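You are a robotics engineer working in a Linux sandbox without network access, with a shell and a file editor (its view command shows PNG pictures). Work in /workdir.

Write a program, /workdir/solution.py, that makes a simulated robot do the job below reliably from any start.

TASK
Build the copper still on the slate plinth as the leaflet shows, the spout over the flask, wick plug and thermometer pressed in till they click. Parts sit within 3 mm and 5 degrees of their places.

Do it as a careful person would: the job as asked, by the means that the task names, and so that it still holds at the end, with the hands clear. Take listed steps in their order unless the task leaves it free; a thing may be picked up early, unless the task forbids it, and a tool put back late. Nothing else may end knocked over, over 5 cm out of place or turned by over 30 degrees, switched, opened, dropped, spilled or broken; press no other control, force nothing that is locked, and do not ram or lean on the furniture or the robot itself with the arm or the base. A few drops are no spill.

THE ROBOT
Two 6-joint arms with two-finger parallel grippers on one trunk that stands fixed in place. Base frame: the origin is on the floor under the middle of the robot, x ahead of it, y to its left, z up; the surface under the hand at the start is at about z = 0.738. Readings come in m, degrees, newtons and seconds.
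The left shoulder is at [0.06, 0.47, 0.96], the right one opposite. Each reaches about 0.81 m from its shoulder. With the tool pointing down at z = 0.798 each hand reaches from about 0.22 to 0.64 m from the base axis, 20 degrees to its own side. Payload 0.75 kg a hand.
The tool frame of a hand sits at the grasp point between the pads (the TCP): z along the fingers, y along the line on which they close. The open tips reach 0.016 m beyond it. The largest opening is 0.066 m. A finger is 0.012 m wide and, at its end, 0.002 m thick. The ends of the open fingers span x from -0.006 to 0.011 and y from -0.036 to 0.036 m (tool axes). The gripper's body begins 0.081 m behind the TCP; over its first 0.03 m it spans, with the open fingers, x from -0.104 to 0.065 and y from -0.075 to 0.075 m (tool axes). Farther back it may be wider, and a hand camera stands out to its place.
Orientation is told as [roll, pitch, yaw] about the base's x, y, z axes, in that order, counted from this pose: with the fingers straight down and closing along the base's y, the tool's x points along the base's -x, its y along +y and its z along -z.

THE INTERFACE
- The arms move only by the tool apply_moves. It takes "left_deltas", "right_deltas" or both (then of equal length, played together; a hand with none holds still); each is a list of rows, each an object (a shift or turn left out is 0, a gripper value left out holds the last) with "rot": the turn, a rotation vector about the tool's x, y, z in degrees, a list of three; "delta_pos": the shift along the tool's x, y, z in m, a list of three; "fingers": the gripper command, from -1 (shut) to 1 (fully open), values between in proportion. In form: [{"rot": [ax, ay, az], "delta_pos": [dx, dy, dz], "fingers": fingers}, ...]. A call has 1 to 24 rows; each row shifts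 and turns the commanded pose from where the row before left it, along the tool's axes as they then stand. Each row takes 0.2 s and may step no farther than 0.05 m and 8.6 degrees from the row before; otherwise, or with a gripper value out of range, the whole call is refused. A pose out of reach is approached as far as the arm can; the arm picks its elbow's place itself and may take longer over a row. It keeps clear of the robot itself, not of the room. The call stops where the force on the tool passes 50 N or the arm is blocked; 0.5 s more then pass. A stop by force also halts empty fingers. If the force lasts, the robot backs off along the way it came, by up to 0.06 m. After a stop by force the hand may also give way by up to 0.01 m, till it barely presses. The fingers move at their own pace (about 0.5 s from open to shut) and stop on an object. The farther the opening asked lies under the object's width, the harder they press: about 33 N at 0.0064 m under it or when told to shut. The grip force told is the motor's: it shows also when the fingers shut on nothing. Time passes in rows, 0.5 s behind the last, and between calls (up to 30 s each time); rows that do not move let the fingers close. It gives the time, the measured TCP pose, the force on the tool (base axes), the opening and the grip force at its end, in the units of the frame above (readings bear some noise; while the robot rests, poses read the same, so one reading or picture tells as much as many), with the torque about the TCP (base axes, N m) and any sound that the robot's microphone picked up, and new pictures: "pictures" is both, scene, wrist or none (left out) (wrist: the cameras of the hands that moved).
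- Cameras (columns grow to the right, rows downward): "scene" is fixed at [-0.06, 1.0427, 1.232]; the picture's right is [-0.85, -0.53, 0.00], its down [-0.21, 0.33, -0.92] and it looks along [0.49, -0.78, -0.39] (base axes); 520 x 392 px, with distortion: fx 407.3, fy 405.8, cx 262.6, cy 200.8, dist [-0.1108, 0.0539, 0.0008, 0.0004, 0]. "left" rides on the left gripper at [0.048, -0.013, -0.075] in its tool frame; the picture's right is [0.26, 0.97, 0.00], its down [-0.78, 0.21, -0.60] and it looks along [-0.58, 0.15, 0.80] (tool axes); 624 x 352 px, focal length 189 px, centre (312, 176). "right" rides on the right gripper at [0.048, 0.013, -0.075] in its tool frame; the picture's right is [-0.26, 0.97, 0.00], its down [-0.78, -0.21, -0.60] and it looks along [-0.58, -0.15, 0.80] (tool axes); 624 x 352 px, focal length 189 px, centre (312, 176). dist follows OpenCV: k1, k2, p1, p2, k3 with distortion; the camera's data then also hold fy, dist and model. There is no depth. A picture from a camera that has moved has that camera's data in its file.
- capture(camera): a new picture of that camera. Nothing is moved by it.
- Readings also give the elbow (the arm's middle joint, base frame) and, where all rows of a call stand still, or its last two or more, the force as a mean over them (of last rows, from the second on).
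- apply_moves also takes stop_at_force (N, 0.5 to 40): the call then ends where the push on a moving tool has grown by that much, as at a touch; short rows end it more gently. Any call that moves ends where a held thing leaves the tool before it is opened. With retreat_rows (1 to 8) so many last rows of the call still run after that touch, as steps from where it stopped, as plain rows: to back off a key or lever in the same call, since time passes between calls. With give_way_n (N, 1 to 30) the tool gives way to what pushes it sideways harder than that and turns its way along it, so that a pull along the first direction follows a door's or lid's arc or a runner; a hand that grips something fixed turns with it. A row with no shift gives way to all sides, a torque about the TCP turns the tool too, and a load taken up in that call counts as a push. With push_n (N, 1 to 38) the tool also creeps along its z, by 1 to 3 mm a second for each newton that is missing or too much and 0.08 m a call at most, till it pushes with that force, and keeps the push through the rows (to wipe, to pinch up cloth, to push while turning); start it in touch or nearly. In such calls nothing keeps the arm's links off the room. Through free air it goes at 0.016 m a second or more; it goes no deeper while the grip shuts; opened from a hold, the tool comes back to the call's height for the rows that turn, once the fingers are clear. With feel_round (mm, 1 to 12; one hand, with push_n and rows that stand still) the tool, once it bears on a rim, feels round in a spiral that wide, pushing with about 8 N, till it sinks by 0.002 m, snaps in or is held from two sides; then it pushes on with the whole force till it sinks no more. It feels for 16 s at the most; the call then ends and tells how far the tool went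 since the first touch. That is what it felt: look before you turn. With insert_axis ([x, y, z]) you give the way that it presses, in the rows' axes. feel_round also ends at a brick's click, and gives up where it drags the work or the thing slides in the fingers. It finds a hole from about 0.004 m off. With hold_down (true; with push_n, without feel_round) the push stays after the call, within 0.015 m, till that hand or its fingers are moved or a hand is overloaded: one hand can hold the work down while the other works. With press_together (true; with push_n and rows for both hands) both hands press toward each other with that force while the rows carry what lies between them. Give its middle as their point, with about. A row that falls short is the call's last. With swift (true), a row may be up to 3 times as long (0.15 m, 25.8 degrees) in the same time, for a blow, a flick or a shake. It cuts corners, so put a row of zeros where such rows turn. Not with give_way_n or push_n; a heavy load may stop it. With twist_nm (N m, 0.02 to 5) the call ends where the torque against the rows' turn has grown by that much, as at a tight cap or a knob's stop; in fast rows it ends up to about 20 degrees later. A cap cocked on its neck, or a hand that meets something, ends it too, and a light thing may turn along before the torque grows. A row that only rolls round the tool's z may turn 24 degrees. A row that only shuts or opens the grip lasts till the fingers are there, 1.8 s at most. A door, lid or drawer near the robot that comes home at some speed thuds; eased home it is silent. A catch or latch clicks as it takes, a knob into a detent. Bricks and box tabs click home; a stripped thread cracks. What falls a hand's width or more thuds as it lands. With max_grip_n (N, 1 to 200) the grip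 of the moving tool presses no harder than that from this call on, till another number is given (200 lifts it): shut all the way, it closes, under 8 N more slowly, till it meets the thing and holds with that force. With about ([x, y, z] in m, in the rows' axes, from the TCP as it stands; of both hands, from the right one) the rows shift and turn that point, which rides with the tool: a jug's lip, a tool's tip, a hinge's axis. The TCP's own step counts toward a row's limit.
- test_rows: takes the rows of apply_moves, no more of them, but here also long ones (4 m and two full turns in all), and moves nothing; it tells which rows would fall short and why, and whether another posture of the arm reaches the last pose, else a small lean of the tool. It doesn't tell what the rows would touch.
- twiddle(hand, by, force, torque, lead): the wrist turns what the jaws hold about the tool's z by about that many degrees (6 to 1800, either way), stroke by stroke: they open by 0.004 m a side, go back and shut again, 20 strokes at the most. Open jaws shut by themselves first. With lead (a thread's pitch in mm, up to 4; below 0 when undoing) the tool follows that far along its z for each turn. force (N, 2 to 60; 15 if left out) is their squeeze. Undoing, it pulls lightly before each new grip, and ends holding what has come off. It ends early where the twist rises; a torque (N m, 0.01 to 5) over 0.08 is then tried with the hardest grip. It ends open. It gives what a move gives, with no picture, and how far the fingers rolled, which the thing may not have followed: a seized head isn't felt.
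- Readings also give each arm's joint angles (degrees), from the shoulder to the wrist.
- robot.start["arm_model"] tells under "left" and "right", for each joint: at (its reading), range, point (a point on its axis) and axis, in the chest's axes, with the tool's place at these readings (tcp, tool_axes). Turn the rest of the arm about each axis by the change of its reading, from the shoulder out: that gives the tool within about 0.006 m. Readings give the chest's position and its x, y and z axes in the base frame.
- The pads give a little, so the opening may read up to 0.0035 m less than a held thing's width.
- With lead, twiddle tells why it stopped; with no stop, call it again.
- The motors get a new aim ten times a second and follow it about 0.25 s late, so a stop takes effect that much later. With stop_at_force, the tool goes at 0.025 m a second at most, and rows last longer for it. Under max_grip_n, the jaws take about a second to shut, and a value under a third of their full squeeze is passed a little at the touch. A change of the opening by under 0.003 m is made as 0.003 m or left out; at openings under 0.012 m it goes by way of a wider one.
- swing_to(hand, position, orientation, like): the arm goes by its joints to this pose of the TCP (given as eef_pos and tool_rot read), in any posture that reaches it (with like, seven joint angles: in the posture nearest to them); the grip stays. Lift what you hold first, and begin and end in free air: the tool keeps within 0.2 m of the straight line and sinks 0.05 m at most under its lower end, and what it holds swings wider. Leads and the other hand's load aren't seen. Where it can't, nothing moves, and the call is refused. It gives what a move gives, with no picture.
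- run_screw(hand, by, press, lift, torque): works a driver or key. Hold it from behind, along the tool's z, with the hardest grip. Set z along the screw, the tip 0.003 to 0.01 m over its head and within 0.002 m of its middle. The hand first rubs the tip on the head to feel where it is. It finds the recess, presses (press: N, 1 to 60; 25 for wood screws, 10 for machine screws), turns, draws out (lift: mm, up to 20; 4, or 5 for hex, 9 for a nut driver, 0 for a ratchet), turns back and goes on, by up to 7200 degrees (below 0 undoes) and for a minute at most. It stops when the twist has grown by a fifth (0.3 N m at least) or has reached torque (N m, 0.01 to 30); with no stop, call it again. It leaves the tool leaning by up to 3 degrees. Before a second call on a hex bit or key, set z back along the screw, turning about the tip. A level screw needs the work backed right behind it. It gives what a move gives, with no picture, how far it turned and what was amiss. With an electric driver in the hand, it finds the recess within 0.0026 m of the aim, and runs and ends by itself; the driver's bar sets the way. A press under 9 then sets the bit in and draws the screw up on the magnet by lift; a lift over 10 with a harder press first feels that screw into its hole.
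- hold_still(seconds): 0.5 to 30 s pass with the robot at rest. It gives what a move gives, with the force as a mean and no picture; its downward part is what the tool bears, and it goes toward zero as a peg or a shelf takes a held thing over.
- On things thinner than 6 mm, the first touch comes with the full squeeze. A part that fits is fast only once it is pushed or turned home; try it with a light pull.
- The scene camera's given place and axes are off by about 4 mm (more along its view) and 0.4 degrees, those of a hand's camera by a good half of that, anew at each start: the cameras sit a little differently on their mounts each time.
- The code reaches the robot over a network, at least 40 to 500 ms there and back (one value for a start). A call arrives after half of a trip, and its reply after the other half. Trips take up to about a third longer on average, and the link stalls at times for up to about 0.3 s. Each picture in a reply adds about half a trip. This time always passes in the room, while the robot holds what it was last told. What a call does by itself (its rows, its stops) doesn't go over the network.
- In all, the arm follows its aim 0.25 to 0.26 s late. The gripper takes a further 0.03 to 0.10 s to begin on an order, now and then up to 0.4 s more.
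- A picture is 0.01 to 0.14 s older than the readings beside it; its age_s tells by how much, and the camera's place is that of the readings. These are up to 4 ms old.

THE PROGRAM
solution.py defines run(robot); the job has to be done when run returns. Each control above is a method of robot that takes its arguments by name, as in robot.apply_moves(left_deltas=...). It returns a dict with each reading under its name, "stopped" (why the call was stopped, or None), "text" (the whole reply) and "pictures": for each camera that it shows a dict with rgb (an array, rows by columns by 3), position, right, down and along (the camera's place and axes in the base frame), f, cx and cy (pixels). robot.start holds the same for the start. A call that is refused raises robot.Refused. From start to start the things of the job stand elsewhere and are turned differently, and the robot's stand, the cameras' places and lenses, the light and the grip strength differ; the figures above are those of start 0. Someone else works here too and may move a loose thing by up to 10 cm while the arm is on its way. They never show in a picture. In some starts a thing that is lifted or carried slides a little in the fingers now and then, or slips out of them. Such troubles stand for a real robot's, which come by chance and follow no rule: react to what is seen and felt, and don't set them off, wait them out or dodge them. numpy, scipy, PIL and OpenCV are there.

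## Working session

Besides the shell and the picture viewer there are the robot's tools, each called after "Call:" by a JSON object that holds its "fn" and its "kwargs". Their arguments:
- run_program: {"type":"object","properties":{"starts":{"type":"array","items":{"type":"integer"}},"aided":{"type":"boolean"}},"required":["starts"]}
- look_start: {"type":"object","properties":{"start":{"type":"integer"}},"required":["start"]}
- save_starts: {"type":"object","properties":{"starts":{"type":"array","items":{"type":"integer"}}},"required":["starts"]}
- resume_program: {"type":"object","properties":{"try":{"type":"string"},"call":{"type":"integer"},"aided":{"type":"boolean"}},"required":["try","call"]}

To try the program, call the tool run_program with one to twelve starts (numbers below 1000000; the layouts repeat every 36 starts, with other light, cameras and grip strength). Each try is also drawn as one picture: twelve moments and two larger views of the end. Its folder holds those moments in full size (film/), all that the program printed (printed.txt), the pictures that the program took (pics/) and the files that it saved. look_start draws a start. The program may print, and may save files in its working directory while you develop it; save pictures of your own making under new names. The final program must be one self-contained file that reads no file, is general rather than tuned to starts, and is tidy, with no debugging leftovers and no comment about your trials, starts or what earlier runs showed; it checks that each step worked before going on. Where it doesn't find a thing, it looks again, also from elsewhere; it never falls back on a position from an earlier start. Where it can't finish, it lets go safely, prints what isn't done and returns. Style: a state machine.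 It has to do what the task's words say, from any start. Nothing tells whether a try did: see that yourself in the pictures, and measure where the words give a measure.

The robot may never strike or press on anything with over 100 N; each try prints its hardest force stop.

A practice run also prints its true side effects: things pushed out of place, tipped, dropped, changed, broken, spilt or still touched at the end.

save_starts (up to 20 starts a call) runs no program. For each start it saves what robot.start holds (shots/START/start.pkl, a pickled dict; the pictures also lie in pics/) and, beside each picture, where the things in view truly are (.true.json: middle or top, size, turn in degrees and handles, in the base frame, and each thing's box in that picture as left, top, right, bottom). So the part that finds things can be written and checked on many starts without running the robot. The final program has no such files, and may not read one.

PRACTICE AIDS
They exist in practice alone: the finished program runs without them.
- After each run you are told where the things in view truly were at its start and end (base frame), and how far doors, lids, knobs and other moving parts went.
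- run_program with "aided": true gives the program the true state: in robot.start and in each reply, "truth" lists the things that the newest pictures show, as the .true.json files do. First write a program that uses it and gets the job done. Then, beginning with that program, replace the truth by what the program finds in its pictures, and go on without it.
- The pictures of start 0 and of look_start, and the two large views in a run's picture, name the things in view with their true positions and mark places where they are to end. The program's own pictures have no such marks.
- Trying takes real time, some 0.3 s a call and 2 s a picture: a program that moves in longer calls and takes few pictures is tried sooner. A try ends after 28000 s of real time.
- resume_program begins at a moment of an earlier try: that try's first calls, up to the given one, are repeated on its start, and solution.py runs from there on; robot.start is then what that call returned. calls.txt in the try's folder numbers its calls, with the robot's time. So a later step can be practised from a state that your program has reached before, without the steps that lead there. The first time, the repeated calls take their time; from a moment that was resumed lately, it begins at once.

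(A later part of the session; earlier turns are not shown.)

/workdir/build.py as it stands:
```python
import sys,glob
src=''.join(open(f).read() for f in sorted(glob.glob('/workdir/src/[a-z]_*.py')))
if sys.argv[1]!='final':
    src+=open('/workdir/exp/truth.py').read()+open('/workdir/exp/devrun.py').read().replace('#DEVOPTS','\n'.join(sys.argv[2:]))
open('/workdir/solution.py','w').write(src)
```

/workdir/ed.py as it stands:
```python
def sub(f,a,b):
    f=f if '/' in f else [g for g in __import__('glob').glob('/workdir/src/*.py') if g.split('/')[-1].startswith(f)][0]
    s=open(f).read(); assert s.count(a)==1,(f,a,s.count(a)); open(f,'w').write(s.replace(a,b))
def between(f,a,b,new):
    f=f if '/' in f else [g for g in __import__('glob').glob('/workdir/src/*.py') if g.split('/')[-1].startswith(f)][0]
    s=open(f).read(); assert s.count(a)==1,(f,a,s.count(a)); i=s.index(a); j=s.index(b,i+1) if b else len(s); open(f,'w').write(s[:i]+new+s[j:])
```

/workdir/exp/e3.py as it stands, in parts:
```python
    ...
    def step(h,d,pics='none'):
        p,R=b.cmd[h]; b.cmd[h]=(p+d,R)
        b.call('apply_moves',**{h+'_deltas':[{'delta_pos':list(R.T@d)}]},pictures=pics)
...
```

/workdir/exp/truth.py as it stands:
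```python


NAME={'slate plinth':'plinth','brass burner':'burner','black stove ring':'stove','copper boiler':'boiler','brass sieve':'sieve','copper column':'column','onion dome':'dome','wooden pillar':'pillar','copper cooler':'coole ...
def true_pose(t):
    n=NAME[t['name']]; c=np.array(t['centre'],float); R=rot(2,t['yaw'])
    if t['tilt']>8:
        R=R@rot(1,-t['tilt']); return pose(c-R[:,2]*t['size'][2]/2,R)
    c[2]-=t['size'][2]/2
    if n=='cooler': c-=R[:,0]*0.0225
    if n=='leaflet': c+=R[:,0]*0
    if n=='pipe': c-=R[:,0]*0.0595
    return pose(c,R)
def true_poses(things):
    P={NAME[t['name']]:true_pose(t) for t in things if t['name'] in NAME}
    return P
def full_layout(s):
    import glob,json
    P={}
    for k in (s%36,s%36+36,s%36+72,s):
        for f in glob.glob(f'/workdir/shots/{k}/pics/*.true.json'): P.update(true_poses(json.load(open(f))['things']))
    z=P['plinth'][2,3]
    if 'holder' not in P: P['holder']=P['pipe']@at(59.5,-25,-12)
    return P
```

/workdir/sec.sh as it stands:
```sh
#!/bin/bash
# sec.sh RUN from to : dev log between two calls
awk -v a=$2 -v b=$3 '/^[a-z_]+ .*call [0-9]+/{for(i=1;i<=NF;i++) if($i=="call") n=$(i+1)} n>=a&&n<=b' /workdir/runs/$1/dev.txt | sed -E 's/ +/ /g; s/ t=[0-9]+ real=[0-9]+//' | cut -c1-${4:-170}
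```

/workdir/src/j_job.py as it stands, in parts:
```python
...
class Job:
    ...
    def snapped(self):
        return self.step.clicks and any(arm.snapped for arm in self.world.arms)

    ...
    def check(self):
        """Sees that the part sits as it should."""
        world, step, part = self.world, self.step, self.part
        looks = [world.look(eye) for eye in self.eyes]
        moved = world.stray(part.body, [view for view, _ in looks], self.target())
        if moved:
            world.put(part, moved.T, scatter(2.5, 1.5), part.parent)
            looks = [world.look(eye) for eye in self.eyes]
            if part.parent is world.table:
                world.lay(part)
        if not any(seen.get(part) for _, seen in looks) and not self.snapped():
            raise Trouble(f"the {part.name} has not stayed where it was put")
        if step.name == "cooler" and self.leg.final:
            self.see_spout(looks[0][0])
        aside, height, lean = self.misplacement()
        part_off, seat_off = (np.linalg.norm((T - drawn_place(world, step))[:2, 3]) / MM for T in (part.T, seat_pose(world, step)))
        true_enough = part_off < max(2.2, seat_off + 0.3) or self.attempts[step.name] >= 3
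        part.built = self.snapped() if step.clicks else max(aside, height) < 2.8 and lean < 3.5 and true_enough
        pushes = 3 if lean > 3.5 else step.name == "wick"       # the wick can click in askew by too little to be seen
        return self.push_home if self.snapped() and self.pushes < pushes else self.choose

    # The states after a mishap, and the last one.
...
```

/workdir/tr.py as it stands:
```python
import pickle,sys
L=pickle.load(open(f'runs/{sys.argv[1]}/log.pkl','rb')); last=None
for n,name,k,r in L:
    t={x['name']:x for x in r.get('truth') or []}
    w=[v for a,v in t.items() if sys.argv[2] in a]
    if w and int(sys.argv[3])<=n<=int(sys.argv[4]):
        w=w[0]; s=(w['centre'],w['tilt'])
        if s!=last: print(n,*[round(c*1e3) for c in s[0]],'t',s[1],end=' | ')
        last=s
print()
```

```bash
cd /workdir && ./ds.sh $(ls runs | grep ^083)
```

```text
== 083_start342
surv@8 no-wick insp@52 | burn@58Rc2 t0 s2.0 p2.0 e0.2 | flas@107Rc1 | pill@160Rc1 | wick@212R>tc6 | wick@244Lc2 snap289 push@294 | stov@314Lc2 t0 s2.2 p2.2 e1.3 | boil@374Lc2 t0 s1.0 p2.0 e0.3 | siev@422Rc1 t0 s0.0 p2.0 e1.0 | colu@483Lc2 t0 s0.0 p2.2 e0.7 | dome@532Lc2 <TROUBLE 548 carry the left arm fell short (stopped in row 7 (left hand> surv@552 | dome@597Lc2 t0 s0.0 p2.2 e0.4 | cool@645Rc4 | coil@703Rc1 retr@754 t0 s1.1 p2.0 e1.3 | pipe@784Rc4 t0 s0.5 p2.1 e0.6 | ther@842Rc2 t2 s0.5z5 p2.2 e0.7 push@892 snap906 stray thermometer [-0.6 0.4 -0.9] 4 t0 s0.5 p2.2 e0.7 push@917 stray thermometer [-1. -0.2 -0.1] 4 t0 s0.5 p3.0 e0.6 push@937 stray thermometer [-0.8 -0.2 -0.4] 4 t0 s0.5 p3.2 e0.6 <The still is built.> <VERDICT stove 2.2 z-0.5 t0 y-0; boiler 3.2 z-0.5 t0 y-0; sieve 3.2 z-0.0 t0 y0; column 3.0 z-0.5 t0 y0; dome 3.0 z-0.5 t0 y0; pipe 3.0 z-0.5 t0 y0; thermometer 3.2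 z-0.5 >
== 083_start346
surv@8 no-wick insp@52 | burn@60Lc1 | flas@117Rc1 | pill@168Rc1 | wick@223R>tc12 | wick@252L>tc5 | wick@278Rc1 snap335 push@340 | stov@361Lc2 | boil@417Rc3 | siev@479Rc1 | colu@525Lc2 | dome@573Lc2 | cool@626Rc3 | coil@679Rc1 | pipe@739Rc3 | ther@803Rc2 t2 s0.5z5 p0.0 e1.3 push@854 snap874 <The still is built.> <VERDICT>
== 083_start348
surv@8 no-wick insp@52 | plin@62L>tc2 <TROUBLE 81 tow the left arm fell short (stopped in row 11 (left hand):> surv@84 | plin@129L>tc4 <TROUBLE 143 tow the left arm fell short (stopped in row 9 (left hand):> surv@146 | plin@192L>tc4 <TROUBLE 206 tow the left arm fell short (stopped in row 8 (left hand):> surv@209 | plin@255L>tc2 | burn@289Lc1 | flas@338Lc1 | pill@392Lc1 | wick@457R>tsc15 | wick@485R>tc5 | wick@511Lc1 snap563 push@568 | stov@587Lc2 | boil@637Lc1 | siev@690Lc1 | colu@739Lc1 | dome@794Lc1 | cool@850R>tc6 | cool@879Lc3 | coil@933Lc1 | pipe@999Rc5 | ther@1052Rc3 t1 s0.3z6 p1.7 e1.1 push@1108 snap1130 <The still is built.> <VERDICT cooler 1.0 z-0.2 t0 y-2; coil 2.3 z0.8 t0 y0;>
== 083_start349
surv@8 no-stov no-flas no-wick insp@52 insp@59 | burn@69Lc6 stray burner [ 4.8 3.1 -0.2] 1 t0 s1.8 p1.8 e4.2 | flas@130Rc3 | pill@187Rc1 | wick@245R>tc12 | wick@282L>tc6 | wick@311Rc2 snap374 t3 s0.0 p1.7 e0.8 push@379 stray wick [2. 0.9 1.6] 6 t1 s1.0 p0.8 e0.9 push@405 stray wick [ 1. -0.4 1.5] 6 t1 s0.0 p1.5 e0.9 push@425 | stov@443Lc5 | boil@509Lc4 | siev@561Rc1 t0 s1.4 p2.2 e2.7 | colu@623Rc2 | dome@690Rc4 | cool@746Rc3 | coil@801Rc1 t0 s1.1 p2.0 e2.4 | coil@883Rc1 | pipe@935Rc3 t0 s0.7 p1.9 e3.4 | pipe@1007Rc3 t0 s1.0 p1.8 e3.4 | ther@1067Rc2 t0 s1.1z2 p2.2 e3.6 push@1113 snap1126 t0 s0.7 p2.2 e3.3 <The still is built.> <VERDICT column 2.2 z0.5 t0 y-0; dome 2.2 z0.5 t0 y-0; thermometer 2.2 z-0.5 t0 y0;>
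== 083_start351
surv@8 no-wick insp@52 | burn@60Rc1 | flas@111Rc1 | pill@166Rc1 | wick@217R>tc6 | wick@249Rc1 snap289 t2 s0.0 p1.3 e0.8 push@294 | stov@318Lc3 | boil@381Rc2 | siev@444Rc1 | colu@496Lc3 | dome@554Rc2 | cool@609Rc3 | coil@661Rc3 t0 s0.7 p2.0 e1.4 | pipe@729Rc3 | ther@786Rc2 t1 s0.4z6 p0.9 e0.4 push@835 snap852 <The still is built.> <VERDICT>
```

```bash
cd /workdir && grep -h "trouble\|TROUBLE" runs/083_start348/printed.txt runs/083_start342/printed.txt | cut -c1-260; ./sec.sh 083_start348 62 83 200; python wr.py thermometer 70 | cut -c1-220 | tail -40; sed -n 283,372p src/j_job.py
```

```text
search call 62
 find wick YES *3mm 34,46@51,-24t90*3mm 15,26@33,-28t127 15,20@37,-28t127 7s
 review 23 []
search call 62
choose call 62
approach plinth call 62 left onto=table risk=0 cost=1.6 q=[-38. 59. 54. -5. 44. 11.]
 travel r 1 -> [ 0. -46. 126. -0. 70. 1.] off [ 0.2 -0.6 0.6 -0.3 -0.4 0.6]
 travel l 1 -> [-38. 57. 53. -5. 46. 10.] off [-0.2 0.3 -0.6 -0. 0.2 -0.3]
 look 67 l 0.2s plin(0.61,588,6) plin(0.61,588,1) | err vs plin [0. 0. 0.] tilt 0.0/[0]
tow plinth call 67
 look 69 l 0.1s plin(0.64,589,2) tilt 0.0/[0]
 settle 4x [-0.6 -0.2 1.6] [-0.3 0.3 -0.6]
 sink 76 True 36.2,-0.8,27.0(F-0.1) 36.1,0.2,24.1(o0.00 F-0.1) 35.9,0.2,23.7(o0.21 F1.9) 35.9,0.3,23.7(o0.48 F4.4)
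 line 79 at [-3.1 6.1 -0.2 0.9 0.6 -0.1] behind 0.2 F [ 12.3 -10.2 1.2]
 look 80 l 0.2s plin(0.62,546,1) plin(0.62,545,0) tilt 0.0/[0]
 STOPPED 81 stopped in row 11 (left hand): the held thing left the tool; the commanded pose is now the measured one []
TROUBLE 81 tow the left arm fell short (stopped in row 11 (left hand): the held thing left the tool; the commanded pose is now the measured one)
recover plinth call 81
077 227 lean26 10t2:-2 8t2:3 5t2:6 4t2:3-2 |4t2 |4t1 |4t1
077 228 lean46 10t2:-1 10t3:-1 9t3:3 5t3:8 4t3:4-6 |4t3 |4t2 |4t2
077 229 lean35 9t1:0 6t1:0 5t1:1-3 -1t1:9 |-1t1 |-1t0 |-1t0
077 230 lean2 9t2:-4 5t2:11-12 |5t2 |5t2 |5t2
077 231 lean35 11t0:--0 10t0:0 9t1:-1 8t0:4 4t1:9 4t0:9 4t1:10 |5t0 |4t1 |4t1
078 257 lean56 11t1:-0 11t2:-1 10t2:2-4 9t2:6-10 6t2:7-11 |6t2 |5t3 |5t3
078 271 lean15 11t1:--2 10t1:2 9t1:2-5 6t1:8 5t1:13-12 |5t1 |5t1 |5t1
078 273 lean63 9t3:2-5 8t3:9 5t3:11-11 |5t3 |5t2 |5t2
078 284 lean42 10t1:0 9t0:5 9t1:2-4 7t1:5 5t1:6-12 4t1:12-13 |5t1 |5t1 |5t1
080 255 lean26 10t1:-3 10t0:6-6 9t0:6 8t1:9 5t1:10 5t0:15-15 |5t0 |5t0 |5t0
080 259 lean24 11t0:1 8t0:1-3 5t1:2 4t1:3-6 0t1:5-8 |0t1 |0t0 |0t0
080 280 lean44 8t0:0 7t0:3 4t1:5 3t1:5 2t1:6 1t1:6-5 |1t1 |1t0 |1t0
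080 304 lean35 10t1:-4 8t0:11 5t1:10-12 5t0:11 5t1:11 5t0:13 5t1:13-14 |5t0 |5t1 |5t1
080 309 lean58 10t13:1 3t13:0-2 1t13:2-7 |2t13 |-256t23 |-259t180
080 309 lean62 11t1:1-1 10t1:2 9t1:4-4 9t2:7 8t1:7 5t1:10 5t2:11-13 |5t2 |5t2 |5t2
081 311 lean1 9t1:-1 6t1:-1 4t1:3-4 |4t0 |4t0 |4t0
081 314 lean12 11t1:-3 10t1:0 8t1:-1 7t1:1 5t1:2-4 4t1:6 1t1:8 0t1:6-10 |1t1 |0t0 |0t0
081 320 lean42 8t3:-2 5t3:-3 2t3:5 0t3:2-5 |0t3 |0t0 |0t0
082 255 lean27 10t1:-1 9t1:5-6 8t1:10 5t2:8-14 |5t2 |5t1 |5t1
082 327 lean26 11t1:-0 10t1:-7 9t1:3 6t1:11 5t0:12-13 |5t0 |5t0 |5t0
082 329 lean56 11t1:--2 10t1:1-4 9t1:7 8t1:8 6t1:10-12 |7t1 |5t2 |5t2
082 331 lean25 10t1:-4 8t1:11 8t0:12 5t0:13-13 |5t0 |5t0 |5t0
083 342 lean24 10t2:-2 9t2:2 6t2:2 5t1:3-6 |5t1 |5t2 |5t2
083 346 lean13 11t1:-3 9t2:1 9t1:6-7 5t1:10 5t2:7-6 |5t2 |5t2 |5t2
083 348 lean49 11t1:1 10t2:0-3 9t1:5 8t1:4 6t1:11-12 |7t2 |6t1 |6t1
083 349 lean30 10t1:2 8t0:3 5t1:2 4t1:6 1t1:4-2 |1t1 |1t0 |1t0
083 351 lean24 11t2:-2 10t2:1 10t1:4 9t2:2 8t1:10 5t1:12-12 |5t1 |5t1 |5t1
        """Takes the plinth by a ring and slides it nearer."""
        world, step, plinth, arm = self.world, self.step, self.part, self.leg.arm
        arm.line(shifted(plinth.T @ self.leg.grip, 0.008 * UP))
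        self.see_part(arm)
        arm.settle(shifted(plinth.T @ self.leg.grip, 0.004 * UP), pad_point(step), 1.0)
        arm.sink(pad_point(step), 0.012)
        arm.relax()
        self.shut()
        self.home, plinth.moved = self.home if plinth.moved else plinth.local, True
        start, end, lag = arm.T, self.target() @ inv(plinth.T) @ arm.T, np.zeros(3)
        for share in (0.25, 0.5, 0.75, 0.95, 1.0):
            hold, goal = inv(arm.T) @ plinth.T, blend(start, end, share)
            arm.line(shifted(goal, lag), pace=0.15, learn=False)
            lag = np.clip(lag + (goal - arm.T)[:3, 3] * [1, 1, 0], -0.022, 0.022)
            T = arm.T @ hold
            world.put(plinth, pose(np.r_[T[:2, 3], world.floor], rot(2, heading(T[:3, 0]))), scatter(3, 0.02, 0.1, 2.5))
            self.see_part(arm, scatter(8, 0, 0, 6))
        arm.relax()
        arm.grip(open_for(step))
        world.loosen(plinth, scatter(1, 0, 0, 1))
        arm.line(shifted(arm.T, 0.04 * UP), pace=0.3)
        self.see_part(arm, scatter(8, 0, 0, 6))
        return self.choose

    def poise(self):
        """Holds the open fingers just over the part, till it is seen to stay under them."""
        step, part, arm = self.step, self.part, self.leg.arm
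        near = (pick_rise(step, part.T) - 0.016) * UP
        arm.line(shifted(part.T @ self.leg.grip, near))
        self.see_part(arm, scatter(8, 0, 0, 5))
        for _ in range(4):
            before = part.body.middle
            arm.settle(shifted(part.T @ self.leg.grip, near), pad_point(step), 0.8, 2.0, 1.2)
            self.see_part(arm, scatter(8, 0, 0, 5))
            if np.linalg.norm(part.body.middle - before) < MM:
                break
        return self.grasp

    def grasp(self):
        """Brings the open fingers down round the part and shuts them; if they land on it, begins anew."""
        world, step, part, arm = self.world, self.step, self.part, self.leg.arm
        pad, goal, part.moved = pad_point(step), part.T @ self.leg.grip, True
        arm.line(shifted(goal, 0.002 * UP), pace=0.3)
        if (arm.T - goal)[2, 3] > 0.005 and all(arm.sink(pad, (arm.T - goal)[2, 3] - 0.004) for _ in range(2)):
            arm.line(shifted(goal, pick_rise(step, part.T) * UP), pace=0.3)
            world.loosen(part, scatter(3, 0, 0, 5))
            return self.choose
        arm.settle(goal, pad, 1.0, 0.9, 1.0, tries=8)
        self.shut()
        self.pushes = 0
        world.take(arm, part)
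        if not step.endwise:
            world.square(arm, pad, step.handle)
        return self.lift

    def lift(self):
        """Lifts the part and sees how it sits in the fingers."""
        arm, rise = self.leg.arm, seat_rise if self.misplacement()[0] < 10 else pick_rise
        arm.line(shifted(arm.T, rise(self.step, self.part.T) * UP))
        self.world.look(arm)
        return self.heave if self.part.shape.radius > 0.045 and lever(arm.angles) > 0.53 and self.stalls() else self.carry

    def stalls(self):
        """Tries whether the shoulder is too weak to lift the arm as it stands."""
        arm, start = self.leg.arm, self.leg.arm.angles
        return self.go_to_any(self.space(arm), [start - [0, 2.9, 0, 0, 0, 0]]) and arm.angles[1] > start[1] - 1.4

    def heave(self):
        """Raises a big part on the stretched arm, with the hand tucked in as far as the shoulder needs it."""
        arm, start, space = self.leg.arm, self.leg.arm.angles, self.space(self.leg.arm)
        tucked = np.r_[start[:2], 22, start[3], math.copysign(100, start[4]), start[5]]
        self.go(arm, tucked)
        if self.stalls():
            folds = (tucked + [waist, 0, elbow, 0, 18 * (start[4] > 0), 0] for elbow in (20, 12, 0) for waist in (0, 12, -12, 24, -24))
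            self.go_to_any(space, (q for q in folds if space.gaps(np.linspace(tucked, q, 25)).min() > 0.012), 0.3)
        self.go(arm, arm.angles - [0, 35, 0, 0, 0, 0])
        self.world.look(arm)
        return self.carry

    def target(self):
        leg = self.leg
        return leg.onto.T @ leg.goal if leg and not leg.final else seat_pose(self.world, self.step)

    def goal(self, gap=0.0, aside=(0, 0)):
        """The tool's pose that holds the part so many mm over and beside its target."""
        return shifted(self.target() @ self.spin @ inv(self.part.local), np.r_[aside, gap] * MM)

    def carry(self):
        """Takes the part over its target; in another posture, if it has swung on the way."""
        world, step, leg, arm = self.world, self.step, self.leg, self.leg.arm
```

```bash
cd /workdir; ./ds.sh $(ls runs | grep -E '^0(6[0-9]|7[0-9]|8[0-3])_start[0-9]+$') 2>/dev/null | grep -o 'ther@[0-9]*[LR]c[^|]*snap.*' | sed 's/.*snap/snap/; s/<The.*//' | grep -v '^snap[0-9]* *$' | cut -c1-230
```

```text
snap953 t0 s0.4 p2.7 e2.3 
snap909 t0 s0.8 p2.9 e1.8 
snap957 stray thermometer [ 0.7 -0.7 -1.4] 2 t0 s0.8 p2.4 e1.9 
snap1102 t0 s0.8 p1.4 e3.5 
snap949 t0 s0.3 p2.1 e2.7 
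snap1044 t0 s1.2 p2.3 e2.5 
snap830 t0 s0.8 p2.1 e1.6 
snap878 t0 s1.3 p2.5 e1.7 
snap917 t0 s0.3 p3.5 e3.1 
snap1172 stray thermometer [ 0.7 -0.8 2.4] 2 push@1180 stray thermometer [-4.5 0.9 1.2] 11 push@1207 stray thermometer [-3.7 1.8 0.5] 10 
snap1343 t0 s0.4 p1.8 e2.4 
snap1094 stray thermometer [1.7 3.1 2.7] 11 t1 s1.4 p3.0 e2.1 push@1102 stray thermometer [2. 4.1 0.4] 11 push@1124 stray thermometer [1.5 3.6 2.5] 11 t0 s0.6 p3.0 e2.0 
snap1287 stray thermometer [-0.7 -0.7 2.4] 3 t0 s0.8 p2.0 e0.5 
snap1105 t0 s1.1 p2.6 e2.1 
snap1010 stray thermometer [0.5 0.3 2.3] 4 push@1021 
snap899 t0 s1.1 p1.1 e2.1 
snap1451 t0 s0.5 p2.8 e1.1 
snap948 t0 s0.7 p2.9 e1.9 
snap906 stray thermometer [-0.6 0.4 -0.9] 4 t0 s0.5 p2.2 e0.7 push@917 stray thermometer [-1. -0.2 -0.1] 4 t0 s0.5 p3.0 e0.6 push@937 stray thermometer [-0.8 -0.2 -0.4] 4 t0 s0.5 p3.2 e0.6 
snap1126 t0 s0.7 p2.2 e3.3 
```

```bash
cd /workdir && cat > e.py <<'EOF'
from ed import *
sub('j_','''        pushes = 3 if lean > 3.5 else step.name == "wick"       # the wick can click in askew by too little to be seen
        return self.push_home if self.snapped() and self.pushes < pushes else self.choose
''','''        pushes = 3 if lean > 3.5 else 1     # the wick can click in askew, also by too little to be seen
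        return self.push_home if step.name == "wick" and self.snapped() and self.pushes < pushes else self.choose
''')
EOF
python e.py && python build.py dev
```

```text
(no output)
```

Call:
{"fn": "run_program", "kwargs": {"starts": [341,344,354,355,362], "aided": true}}

```text
start 341: the program ran to its end; ended at 2241 s after 1392 calls; force stops 0; side effects: none; picture: runs/084_start341/film.png
truly, at the start (base frame, m): slate plinth middle [0.597, -0.105, 0.763], turned -176.0 degrees; brass burner middle [0.476, 0.042, 0.764], turned 8.0 degrees; black stove ring middle [0.456, 0.221, 0.779], turned -122.0 degrees; copper boiler middle [0.654, 0.362, 0.79], turned -100.0 degrees; brass sieve middle [0.531, 0.305, 0.767], turned -147.0 degrees; copper column middle [0.67, 0.036, 0.775], turned -114.0 degrees; onion dome middle [0.447, 0.329, 0.782], turned 101.0 degrees; wooden pillar middle [0.447, -0.235, 0.791], turned -144.0 degrees; copper cooler middle [0.338, -0.437, 0.791], turned 49.0 degrees; cooling coil middle [0.427, -0.335, 0.797], turned -90.0 degrees; receiving flask middle [0.454, -0.44, 0.781], turned -33.0 degrees; swan neck pipe middle [0.602, -0.364, 0.803], turned -86.0 degrees; wick plug middle [0.508, -0.261, 0.759], turned -92.0 degrees; round thermometer middle [0.692, -0.329, 0.763], turned -145.0 degrees; pipe holder middle [0.577, -0.366, 0.783], turned -86.0 degrees
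truly, at the end (base frame, m): slate plinth middle [0.556, -0.127, 0.763], turned 157.0 degrees; brass burner middle [0.635, -0.16, 0.784], turned -14.0 degrees; black stove ring middle [0.634, -0.159, 0.799], turned -168.0 degrees; copper boiler middle [0.634, -0.159, 0.86], turned -110.0 degrees; copper column middle [0.634, -0.158, 0.915], turned -101.0 degrees; onion dome middle [0.634, -0.159, 0.962], turned 47.0 degrees; wooden pillar middle [0.523, -0.113, 0.811], turned -138.0 degrees; copper cooler middle [0.502, -0.106, 0.885], turned 160.0 degrees; cooling coil middle [0.522, -0.114, 0.902], turned -22.0 degrees; receiving flask middle [0.456, -0.086, 0.801], turned 7.0 degrees; swan neck pipe middle [0.579, -0.137, 0.98], turned 158.0 degrees; wick plug middle [0.635, -0.16, 0.803], turned 51.0 degrees; round thermometer middle [0.634, -0.158, 1.022], turned -144.0 degrees; black hand wheel middle [0.465, 0.498, 0.766], turned -95.0 degrees; knurled spindle middle [0.55, 0.484, 0.8], turned -95.0 degrees; black thumb nut middle [0.472, 0.576, 0.767], turned -95.0 degrees
The still is built.
VERDICT column 2.2 z0.5 t0 y0; cooler 0.7 z-0.2 t0 y3; thermometer 2.2 z-0.5 t0 y0;

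start 344: the program ran to its end; ended at 1459 s after 885 calls; force stops 0; side effects: none; picture: runs/084_start344/film.png
truly, at the start (base frame, m): slate plinth middle [0.596, -0.089, 0.745], turned 3.0 degrees; brass burner middle [0.366, -0.14, 0.745], turned 132.0 degrees; black stove ring middle [0.452, 0.141, 0.76], turned 33.0 degrees; copper boiler middle [0.606, 0.265, 0.771], turned -168.0 degrees; brass sieve middle [0.397, -0.07, 0.749], turned -99.0 degrees; copper column middle [0.494, 0.339, 0.756], turned -138.0 degrees; onion dome middle [0.379, 0.261, 0.763], turned -141.0 degrees; wooden pillar middle [0.368, -0.343, 0.772], turned -95.0 degrees; copper cooler middle [0.352, -0.495, 0.773], turned -173.0 degrees; cooling coil middle [0.435, -0.278, 0.778], turned -90.0 degrees; receiving flask middle [0.514, -0.236, 0.763], turned 142.0 degrees; swan neck pipe middle [0.575, -0.4, 0.784], turned -107.0 degrees; wick plug middle [0.304, -0.266, 0.741], turned 117.0 degrees; round thermometer middle [0.525, -0.386, 0.753], turned -152.0 degrees; knurled spindle middle [0.54, 0.423, 0.782], turned -96.0 degrees; black hand wheel middle [0.456, 0.44, 0.747], turned -96.0 degrees
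truly, at the end (base frame, m): slate plinth middle [0.646, -0.076, 0.745], turned -5.0 degrees; brass burner middle [0.561, -0.069, 0.766], turned 72.0 degrees; black stove ring middle [0.452, 0.141, 0.76], turned 33.0 degrees; copper boiler middle [0.606, 0.265, 0.771], turned -168.0 degrees; brass sieve middle [0.397, -0.07, 0.749], turned -99.0 degrees; copper column middle [0.494, 0.339, 0.756], turned -138.0 degrees; onion dome middle [0.379, 0.261, 0.763], turned -141.0 degrees; wooden pillar middle [0.368, -0.343, 0.772], turned -95.0 degrees; copper cooler middle [0.352, -0.495, 0.773], turned -173.0 degrees; cooling coil middle [0.435, -0.278, 0.778], turned -90.0 degrees; receiving flask middle [0.514, -0.236, 0.763], turned 142.0 degrees; swan neck pipe middle [0.575, -0.4, 0.784], turned -107.0 degrees; wick plug middle [0.304, -0.266, 0.741], turned 117.0 degrees; round thermometer middle [0.525, -0.386, 0.753], turned -152.0 degrees; black hand wheel middle [0.456, 0.44, 0.747], turned -96.0 degrees; black thumb nut middle [0.465, 0.517, 0.748], turned -96.0 degrees
Not in place: flask, pillar, wick, stove, boiler, sieve, column, dome, cooler, coil, pipe, thermometer
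VERDICT flask 283.0 z-19.5 t0 y0; pillar 409.3 z-20.5 t0 y-0; wick 322.2 z-30.5 t90 y0; stove 236.4 z-20.5 t0 y0; boiler 336.6 z-70.5 t0 y-0; sieve 164.3 z-130.0 t0 y-0; column 413.1 z-140.5 t0 y-0; dome 376.7 z-180.5 t0 y-0; cooler 514.5 z-94.2 t0 y-168; coil 316.3 z-105.2 t0 y-0; pipe 276.3 z-178.5 t0 y-102; thermometer 319.5 z-251.5 t0 y-0;

start 354: the program ran to its end; ended at 1707 s after 940 calls; force stops 0; side effects: none; picture: runs/084_start354/film.png
truly, at the start (base frame, m): slate plinth middle [0.489, -0.05, 0.75], turned -95.0 degrees; brass burner middle [0.59, 0.327, 0.751], turned 154.0 degrees; black stove ring middle [0.481, 0.172, 0.766], turned 177.0 degrees; copper boiler middle [0.593, 0.179, 0.777], turned -30.0 degrees; brass sieve middle [0.365, -0.062, 0.754], turned 3.0 degrees; copper column middle [0.489, 0.26, 0.762], turned 51.0 degrees; onion dome middle [0.382, 0.352, 0.769], turned -137.0 degrees; wooden pillar middle [0.354, -0.311, 0.778], turned 152.0 degrees; copper cooler middle [0.38, -0.458, 0.778], turned -10.0 degrees; cooling coil middle [0.382, 0.024, 0.784], turned -6.0 degrees; receiving flask middle [0.752, -0.253, 0.768], turned -158.0 degrees; swan neck pipe middle [0.539, -0.342, 0.79], turned -93.0 degrees; wick plug middle [0.608, -0.091, 0.746], turned 17.0 degrees; round thermometer middle [0.679, -0.361, 0.75], turned 79.0 degrees; knurled spindle middle [0.502, 0.47, 0.787], turned -93.0 degrees; black hand wheel middle [0.418, 0.481, 0.753], turned -93.0 degrees
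truly, at the end (base frame, m): slate plinth middle [0.489, -0.05, 0.75], turned -95.0 degrees; brass burner middle [0.497, 0.034, 0.771], turned 122.0 degrees; black stove ring middle [0.496, 0.035, 0.786], turned 167.0 degrees; copper boiler middle [0.496, 0.036, 0.847], turned -46.0 degrees; copper column middle [0.495, 0.035, 0.902], turned -13.0 degrees; onion dome middle [0.495, 0.035, 0.949], turned 116.0 degrees; wooden pillar middle [0.486, -0.085, 0.798], turned 165.0 degrees; copper cooler middle [0.484, -0.107, 0.872], turned -95.0 degrees; cooling coil middle [0.485, -0.085, 0.889], turned -21.0 degrees; receiving flask middle [0.48, -0.158, 0.788], turned -178.0 degrees; swan neck pipe middle [0.49, -0.024, 0.968], turned -94.0 degrees; black hand wheel middle [0.418, 0.481, 0.753], turned -93.0 degrees; knurled spindle middle [0.502, 0.47, 0.787], turned -93.0 degrees; black thumb nut middle [0.422, 0.559, 0.754], turned -93.0 degrees; black thumb nut middle [0.425, 0.624, 0.754], turned -93.0 degrees; peg board middle [0.461, 0.547, 0.763], turned -93.0 degrees
The still is built.
VERDICT pipe 2.4 z0.5 t0 y1; thermometer 2.4 z0.5 t0 y-0;

start 355: the program ran to its end; ended at 1813 s after 1069 calls; force stops 0; side effects: none; picture: runs/084_start355/film.png
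truly, at the start (base frame, m): slate plinth middle [0.461, 0.095, 0.756], turned -86.0 degrees; brass burner middle [0.341, 0.215, 0.756], turned -62.0 degrees; black stove ring middle [0.444, 0.314, 0.771], turned -13.0 degrees; copper boiler middle [0.661, 0.145, 0.782], turned -44.0 degrees; brass sieve middle [0.279, 0.123, 0.76], turned 98.0 degrees; copper column middle [0.444, 0.531, 0.767], turned 52.0 degrees; onion dome middle [0.413, 0.403, 0.774], turned -91.0 degrees; wooden pillar middle [0.484, -0.174, 0.783], turned 131.0 degrees; copper cooler middle [0.309, -0.292, 0.784], turned -169.0 degrees; cooling coil middle [0.343, -0.042, 0.789], turned -113.0 degrees; receiving flask middle [0.53, -0.29, 0.773], turned -108.0 degrees; swan neck pipe middle [0.683, -0.149, 0.795], turned -105.0 degrees; wick plug middle [0.255, -0.089, 0.752], turned 119.0 degrees; round thermometer middle [0.561, 0.093, 0.756], turned 121.0 degrees
truly, at the end (base frame, m): slate plinth middle [0.461, 0.095, 0.756], turned -86.0 degrees; brass burner middle [0.457, 0.179, 0.776], turned -55.0 degrees; black stove ring middle [0.456, 0.18, 0.791], turned -27.0 degrees; copper boiler middle [0.456, 0.18, 0.852], turned -47.0 degrees; copper column middle [0.456, 0.18, 0.907], turned 7.0 degrees; onion dome middle [0.455, 0.179, 0.954], turned -117.0 degrees; wooden pillar middle [0.463, 0.059, 0.803], turned 149.0 degrees; copper cooler middle [0.464, 0.037, 0.878], turned -87.0 degrees; cooling coil middle [0.462, 0.059, 0.894], turned -95.0 degrees; receiving flask middle [0.468, -0.013, 0.793], turned -87.0 degrees; swan neck pipe middle [0.458, 0.12, 0.973], turned -86.0 degrees; round thermometer middle [0.454, 0.179, 1.015], turned 121.0 degrees; knurled spindle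 middle [0.389, 0.64, 0.793], turned -87.0 degrees; black hand wheel middle [0.304, 0.643, 0.758], turned -87.0 degrees; brass spacer middle [0.385, 0.715, 0.773], turned -87.0 degrees; black thumb nut middle [0.3, 0.721, 0.759], turned -87.0 degrees
The still is built.
VERDICT

start 362: the program ran to its end; ended at 1645 s after 977 calls; force stops 0; side effects: none; picture: runs/084_start362/film.png
truly, at the start (base frame, m): slate plinth middle [0.611, -0.056, 0.759], turned 18.0 degrees; brass burner middle [0.63, 0.17, 0.76], turned -3.0 degrees; black stove ring middle [0.631, 0.336, 0.775], turned 23.0 degrees; copper boiler middle [0.517, 0.28, 0.786], turned -97.0 degrees; brass sieve middle [0.576, 0.085, 0.763], turned 72.0 degrees; copper column middle [0.33, -0.013, 0.771], turned -100.0 degrees; onion dome middle [0.493, 0.391, 0.778], turned 76.0 degrees; wooden pillar middle [0.408, -0.313, 0.787], turned -103.0 degrees; copper cooler middle [0.414, -0.441, 0.787], turned 111.0 degrees; cooling coil middle [0.39, -0.126, 0.793], turned -71.0 degrees; receiving flask middle [0.63, -0.326, 0.777], turned -122.0 degrees; swan neck pipe middle [0.551, -0.289, 0.799], turned -87.0 degrees; wick plug middle [0.7, -0.325, 0.755], turned -97.0 degrees; round thermometer middle [0.434, -0.234, 0.759], turned -137.0 degrees; pipe holder middle [0.526, -0.291, 0.779], turned -87.0 degrees; knurled spindle middle [0.461, 0.509, 0.796], turned -86.0 degrees
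truly, at the end (base frame, m): slate plinth middle [0.586, -0.088, 0.759], turned 2.0 degrees; brass burner middle [0.501, -0.09, 0.78], turned -50.0 degrees; black stove ring middle [0.502, -0.09, 0.795], turned 28.0 degrees; copper boiler middle [0.502, -0.09, 0.856], turned -178.0 degrees; copper column middle [0.502, -0.089, 0.911], turned -119.0 degrees; onion dome middle [0.502, -0.09, 0.958], turned -19.0 degrees; wooden pillar middle [0.622, -0.086, 0.807], turned -145.0 degrees; copper cooler middle [0.645, -0.085, 0.881], turned 3.0 degrees; cooling coil middle [0.623, -0.087, 0.898], turned -137.0 degrees; receiving flask middle [0.694, -0.084, 0.797], turned -148.0 degrees; swan neck pipe middle [0.562, -0.089, 0.976], turned 2.0 degrees; round thermometer middle [0.503, -0.09, 1.018], turned -61.0 degrees; knurled spindle middle [0.461, 0.509, 0.796], turned -86.0 degrees; black hand wheel middle [0.376, 0.51, 0.762], turned -86.0 degrees; black thumb nut middle [0.371, 0.588, 0.763], turned -86.0 degrees; brass spacer middle [0.456, 0.584, 0.776], turned -86.0 degrees
The still is built.
VERDICT column 2.2 z0.5 t0 y-0; thermometer 2.2 z-0.5 t0 y-0;
```

```bash
cd /workdir && ./ds.sh $(ls runs | grep ^084)
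```

```text
== 084_start341
surv@8 no-wick insp@52 | plin@59R>tc5 | plin@90R>tc1 | burn@119Rc2 | flas@176Rc1 | pill@236Rc1 | wick@295R>tc13 | wick@326L>tc6 | wick@354Rc2 t15 s0.6z4 p1.3 e1.3 push@408 snap442 stray wick [-2.4 -2.3 4.2] 3 | stov@450L>tc6 | stov@477Rc3 | boil@535L>tc4 | boil@570Rc2 <TROUBLE 596 heave the right arm fell short (stopped in row 13 (right h> put_@596 surv@609 | boil@655Rc2 <TROUBLE 658 approach the boiler is not where it was> surv@659 stray boiler [-8. 1.5 8.9] 5 | boil@706Rc4 | siev@782L>tc4 | siev@813Rc2 | colu@868L>tsc12 | colu@907Rc2 | dome@962L>tc4 | dome@991Rc2 t0 s0.0 p2.2 e0.6 | cool@1034Rc4 | coil@1089Rc2 | pipe@1140R>hc7 retr@1187 retr@1206 stray pipe [ 5. 0.4 -0.8] 4 | pipe@1244Rc4 | ther@1308Rc3 t0 s1.3z6 p2.2 e0.4 push@1359 snap1380 stray thermometer [-0.9 3.8 1.6] 10 t0 s1.3 p2.2 e0.0 <The still is built.> <VERDICT column 2.2 z0.5 t0 y0; cooler 0.7 z-0.2 t0 y3; thermometer 2.2 z-0.5 t0 y0;>
== 084_start344
surv@8 no-wick insp@52 | plin@58R>tc3 | plin@91R>tc1 <TROUBLE 113 tow the right arm fell short (stopped in row 9 (right hand> surv@116 | plin@163R>tc6 <TROUBLE 180 tow the right arm fell short (stopped in row 9 (right hand> surv@183 | plin@230R>tc7 <TROUBLE 253 tow the right arm fell short (stopped in row 9 (right hand> surv@256 | plin@303R>tc6 <TROUBLE 318 tow the right arm fell short (stopped in row 7 (right hand> surv@321 | plin@368R>tc7 <TROUBLE 383 tow the right arm fell short (stopped in row 11 (right han> surv@386 | plin@433R>tc6 <TROUBLE 449 tow the right arm fell short (stopped in row 12 (right han> surv@452 | plin@499R>tc6 <TROUBLE 514 tow the right arm fell short (stopped in row 6 (right hand> surv@517 | plin@565R>tc7 <TROUBLE 587 tow the right arm fell short (stopped in row 7 (right hand> surv@590 | plin@637R>tc6 <TROUBLE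 641 approach the plinth is not where it was> surv@642 | burn@689Rc2 <TROUBLE 747 choose no grip takes the flask to its place> surv@747 <TROUBLE 794 choose no grip takes the flask to its place> surv@794 <TROUBLE 838 choose no grip takes the flask to its place> surv@838 <TROUBLE 882 choose no grip takes the flask to its place> <Not in place: flask, pillar, wick, stove, boiler, sieve, column, dome,> <VERDICT flask 283.0 z-19.5 t0 y0; pillar 409.3 z-20.5 t0 y-0; wick 322.2 z-30.5 t90 y0; stove 236.4 z-20.5 t0 y0; boiler 336.6 z-70.5 t0 y-0; sieve 164.3 z-130.0 t0 y-0; >
== 084_start354
surv@8 no-flas no-wick insp@52 | burn@59Lc2 retr@97 | flas@129Rc5 | wick@178R>tc13 stray wick [-17.3 -10.5 -2.3] 1 | pill@209Rc1 | wick@256R>tc6 | wick@286Lc2 retr@336 snap370 t1 s0.0 p1.5 e0.0 push@375 | stov@398Lc3 | boil@459Lc2 | siev@514Lc2 | colu@566Lc2 | dome@617Lc2 | cool@666Rc4 | coil@720Rc1 | pipe@781Rc6 retr@826 | ther@854Rc3 t0 s0.4z4 p0.5 e0.1 push@905 snap926 t0 s0.4 p2.4 e0.5 <The still is built.> <VERDICT pipe 2.4 z0.5 t0 y1; thermometer 2.4 z0.5 t0 y-0;>
== 084_start355
surv@8 no-cool no-wick insp@52 | burn@59Lc1 | flas@108Rc1 | pill@159Rc2 | wick@211R>tc5 thud230 <TROUBLE 230 carry the right arm fell short (stopped in row 7 (right ha> surv@234 no-wick insp@280 | wick@289L>tc5 stray wick [ 2.9 -1.7 -2.2] 8 | wick@318Lc1 snap377 push@382 | stov@404Lc2 | boil@455Lc3 | siev@513Lc1 | colu@563Lc1 | ther@617L>tc4 | dome@651Lc1 | cool@691Rc4 <TROUBLE 706 carry the right arm fell short (stopped in row 9 (right ha> surv@710 stray cooler [-6.8 4.9 8.3] 10 no-cool insp@756 stray cooler [-6. 5.1 8.1] 10 | cool@763R>tsc13 | cool@794Rc4 | coil@845Lc1 | pipe@907Rc9 retr@955 | ther@985Lc1 t2 s1.0z5 p2.2 e0.5 push@1039 snap1058 <The still is built.> <VERDICT>
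== 084_start362
surv@8 no-flas no-wick insp@52 insp@58 | plin@68L>tc7 | plin@97R>tc3 | burn@128Lc5 | flas@176Rc6 | pill@233Rc3 | wick@286R>tsc16 | wick@318L>tc6 | wick@347Rc2 snap395 t3 s0.0 p1.1 e0.9 push@400 | stov@421Lc5 | boil@474Lc4 t0 s1.0 p2.2 e1.1 | siev@531Lc4 | colu@587Rc1 | dome@644Lc4 t0 s0.0 p2.1 e0.9 | cool@699Rc6 | coil@756Rc3 t0 s0.5 p2.7 e2.1 | pipe@845Rc3 t0 s0.5 p3.1 e2.1 | ther@901Rc2 t0 s1.1z4 p3.1 e2.7 push@950 snap964 t0 s1.2 p2.2 e2.4 <The still is built.> <VERDICT column 2.2 z0.5 t0 y-0; thermometer 2.2 z-0.5 t0 y-0;>
```

```bash
cd /workdir; python tr.py 084_start344 "slate plinth" 0 900 | cut -c1-150 | head -60; ./sec.sh 084_start344 58 115 190 | grep -v "^ *find\|review" | head -70
```

```text
1 596 -89 745 t 0 | 78 593 -93 745 t 0 | 80 585 -102 745 t 0 | 82 581 -110 745 t 0 | 84 578 -118 745 t 0 | 86 577 -119 745 t 0 | 107 578 -117 745 t 0 
search call 58
search call 58
choose call 58
approach plinth call 58 right onto=table risk=0 cost=3.0 q=[ 37. 62. 50. -20. 35. 33.]
 travel r 2 -> [ 37. 60. 51. -19. 37. 32.] off [ 0. -0. 0.8 -0.1 -0.3 0.5]
 look 62 r 0.2s plin(0.63,607,1) plin(0.63,605,0) | err vs plin [0. 0. 0.] tilt 0.0/[0]
tow plinth call 62
 look 64 r 0.1s plin(0.64,599,0) tilt 0.0/[0]
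 settle 7x [-0.5 0.6 1.4] [-0. 0. -0.2]
 sink 75 True 36.8,1.2,27.5(F0.7) 35.4,0.3,25.0(o0.22 F3.0) 36.0,0.6,25.0(o0.43 F3.1) 36.6,1.2,24.7(o0.47 F4.5) 36.7,1.4,24.6(o0.70 F6.3)
 line 78 at [ 0.6 -6.8 -0.7 -1. 0.4 -0.1] behind 0.7 F [12.4 10.8 -3.6]
 look 79 r 0.2s plin(0.64,537,2) plin(0.64,532,1) tilt 0.0/[0]
 line 80 at [ 5.4 -14.8 -0.3 -0.9 0.3 -1.5] behind 0.3 F [ 9.9 10.2 -3.1]
 look 81 r 0.2s plin(0.63,525,0) plin(0.64,521,0) tilt 0.0/[0]
 line 82 at [ 10. -26. -0.5 -0.7 0.5 -2.5] behind 0.5 F [ 7.4 12. -3.1]
 look 83 r 0.2s plin(0.64,517,0) plin(0.64,519,0) tilt 0.0/[0]
 line 84 at [ 13.7 -32.8 -0.4 -0.8 0.6 -3.1] behind 0.4 F [ 5.3 10. -2.3]
 look 85 r 0.2s plin(0.64,523,0) plin(0.64,523,0) tilt 0.0/[0]
 line 86 at [ 16.9 -34. -0.1 -0.7 0.4 -3.5] behind 0.1 F [3.1 9.9 0. ]
 look 87 r 0.2s plin(0.63,524,0) plin(0.63,524,0) tilt 0.0/[0]
 look 91 r 0.1s plin(0.62,611,0) plin(0.62,610,0) tilt 0.0/[0]
choose plinth call 91
approach plinth call 91 right onto=table risk=0 cost=0.9 q=[39. 47. 75. 2. 47. -7.]
 travel r 2 -> [39. 44. 74. 1. 50. -6.] off [ 0.1 -0.4 -0.4 -0.3 0. 0.4]
 look 95 r 0.2s plin(0.56,611,1) plin(0.54,606,0) | err vs plin [0. 0. 0.] tilt 0.0/[0]
tow plinth call 95
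 look 97 r 0.1s plin(0.58,610,1) tilt 0.0/[0]
 settle 3x [-0.1 0.8 1. ] [0.1 0.2 0.2]
 sink 104 True -84.6,0.6,27.5(F-2.1) -85.4,0.6,23.0(o-0.36 F-0.7) -84.2,1.3,22.6(o0.00 F3.1) -83.8,1.6,22.6(o0.17 F4.4) -83.6,1.9,22.6(o0.45 F8.4)
 line 107 at [ 0.5 6. 1.2 0.6 -0.9 0.1] behind -1.2 F [-11.2 -11.2 6. ]
 look 108 r 0.2s plin(0.58,546,4) plin(0.58,545,2) tilt 0.0/[0]
 line 109 at [-2.7 9.5 1.4 0.6 -0.6 1. ] behind -1.4 F [-10.9 -11.2 6.3]
 look 110 r 0.2s plin(0.58,569,2) plin(0.58,566,1) tilt 0.0/[0]
 line 111 at [-9. 14. 0.2 0.9 0. 0.2] behind -0.2 F [ -5.6 -10.4 4.6]
 look 112 r 0.2s plin(0.57,560,3) plin(0.57,562,1) tilt 0.0/[0]
 STOPPED 113 stopped in row 9 (right hand): the held thing left the tool; the commanded pose is now the measured one []
TROUBLE 113 tow the right arm fell short (stopped in row 9 (right hand): the held thing left the tool; the commanded pose is now the measured one)
recover plinth call 113
```

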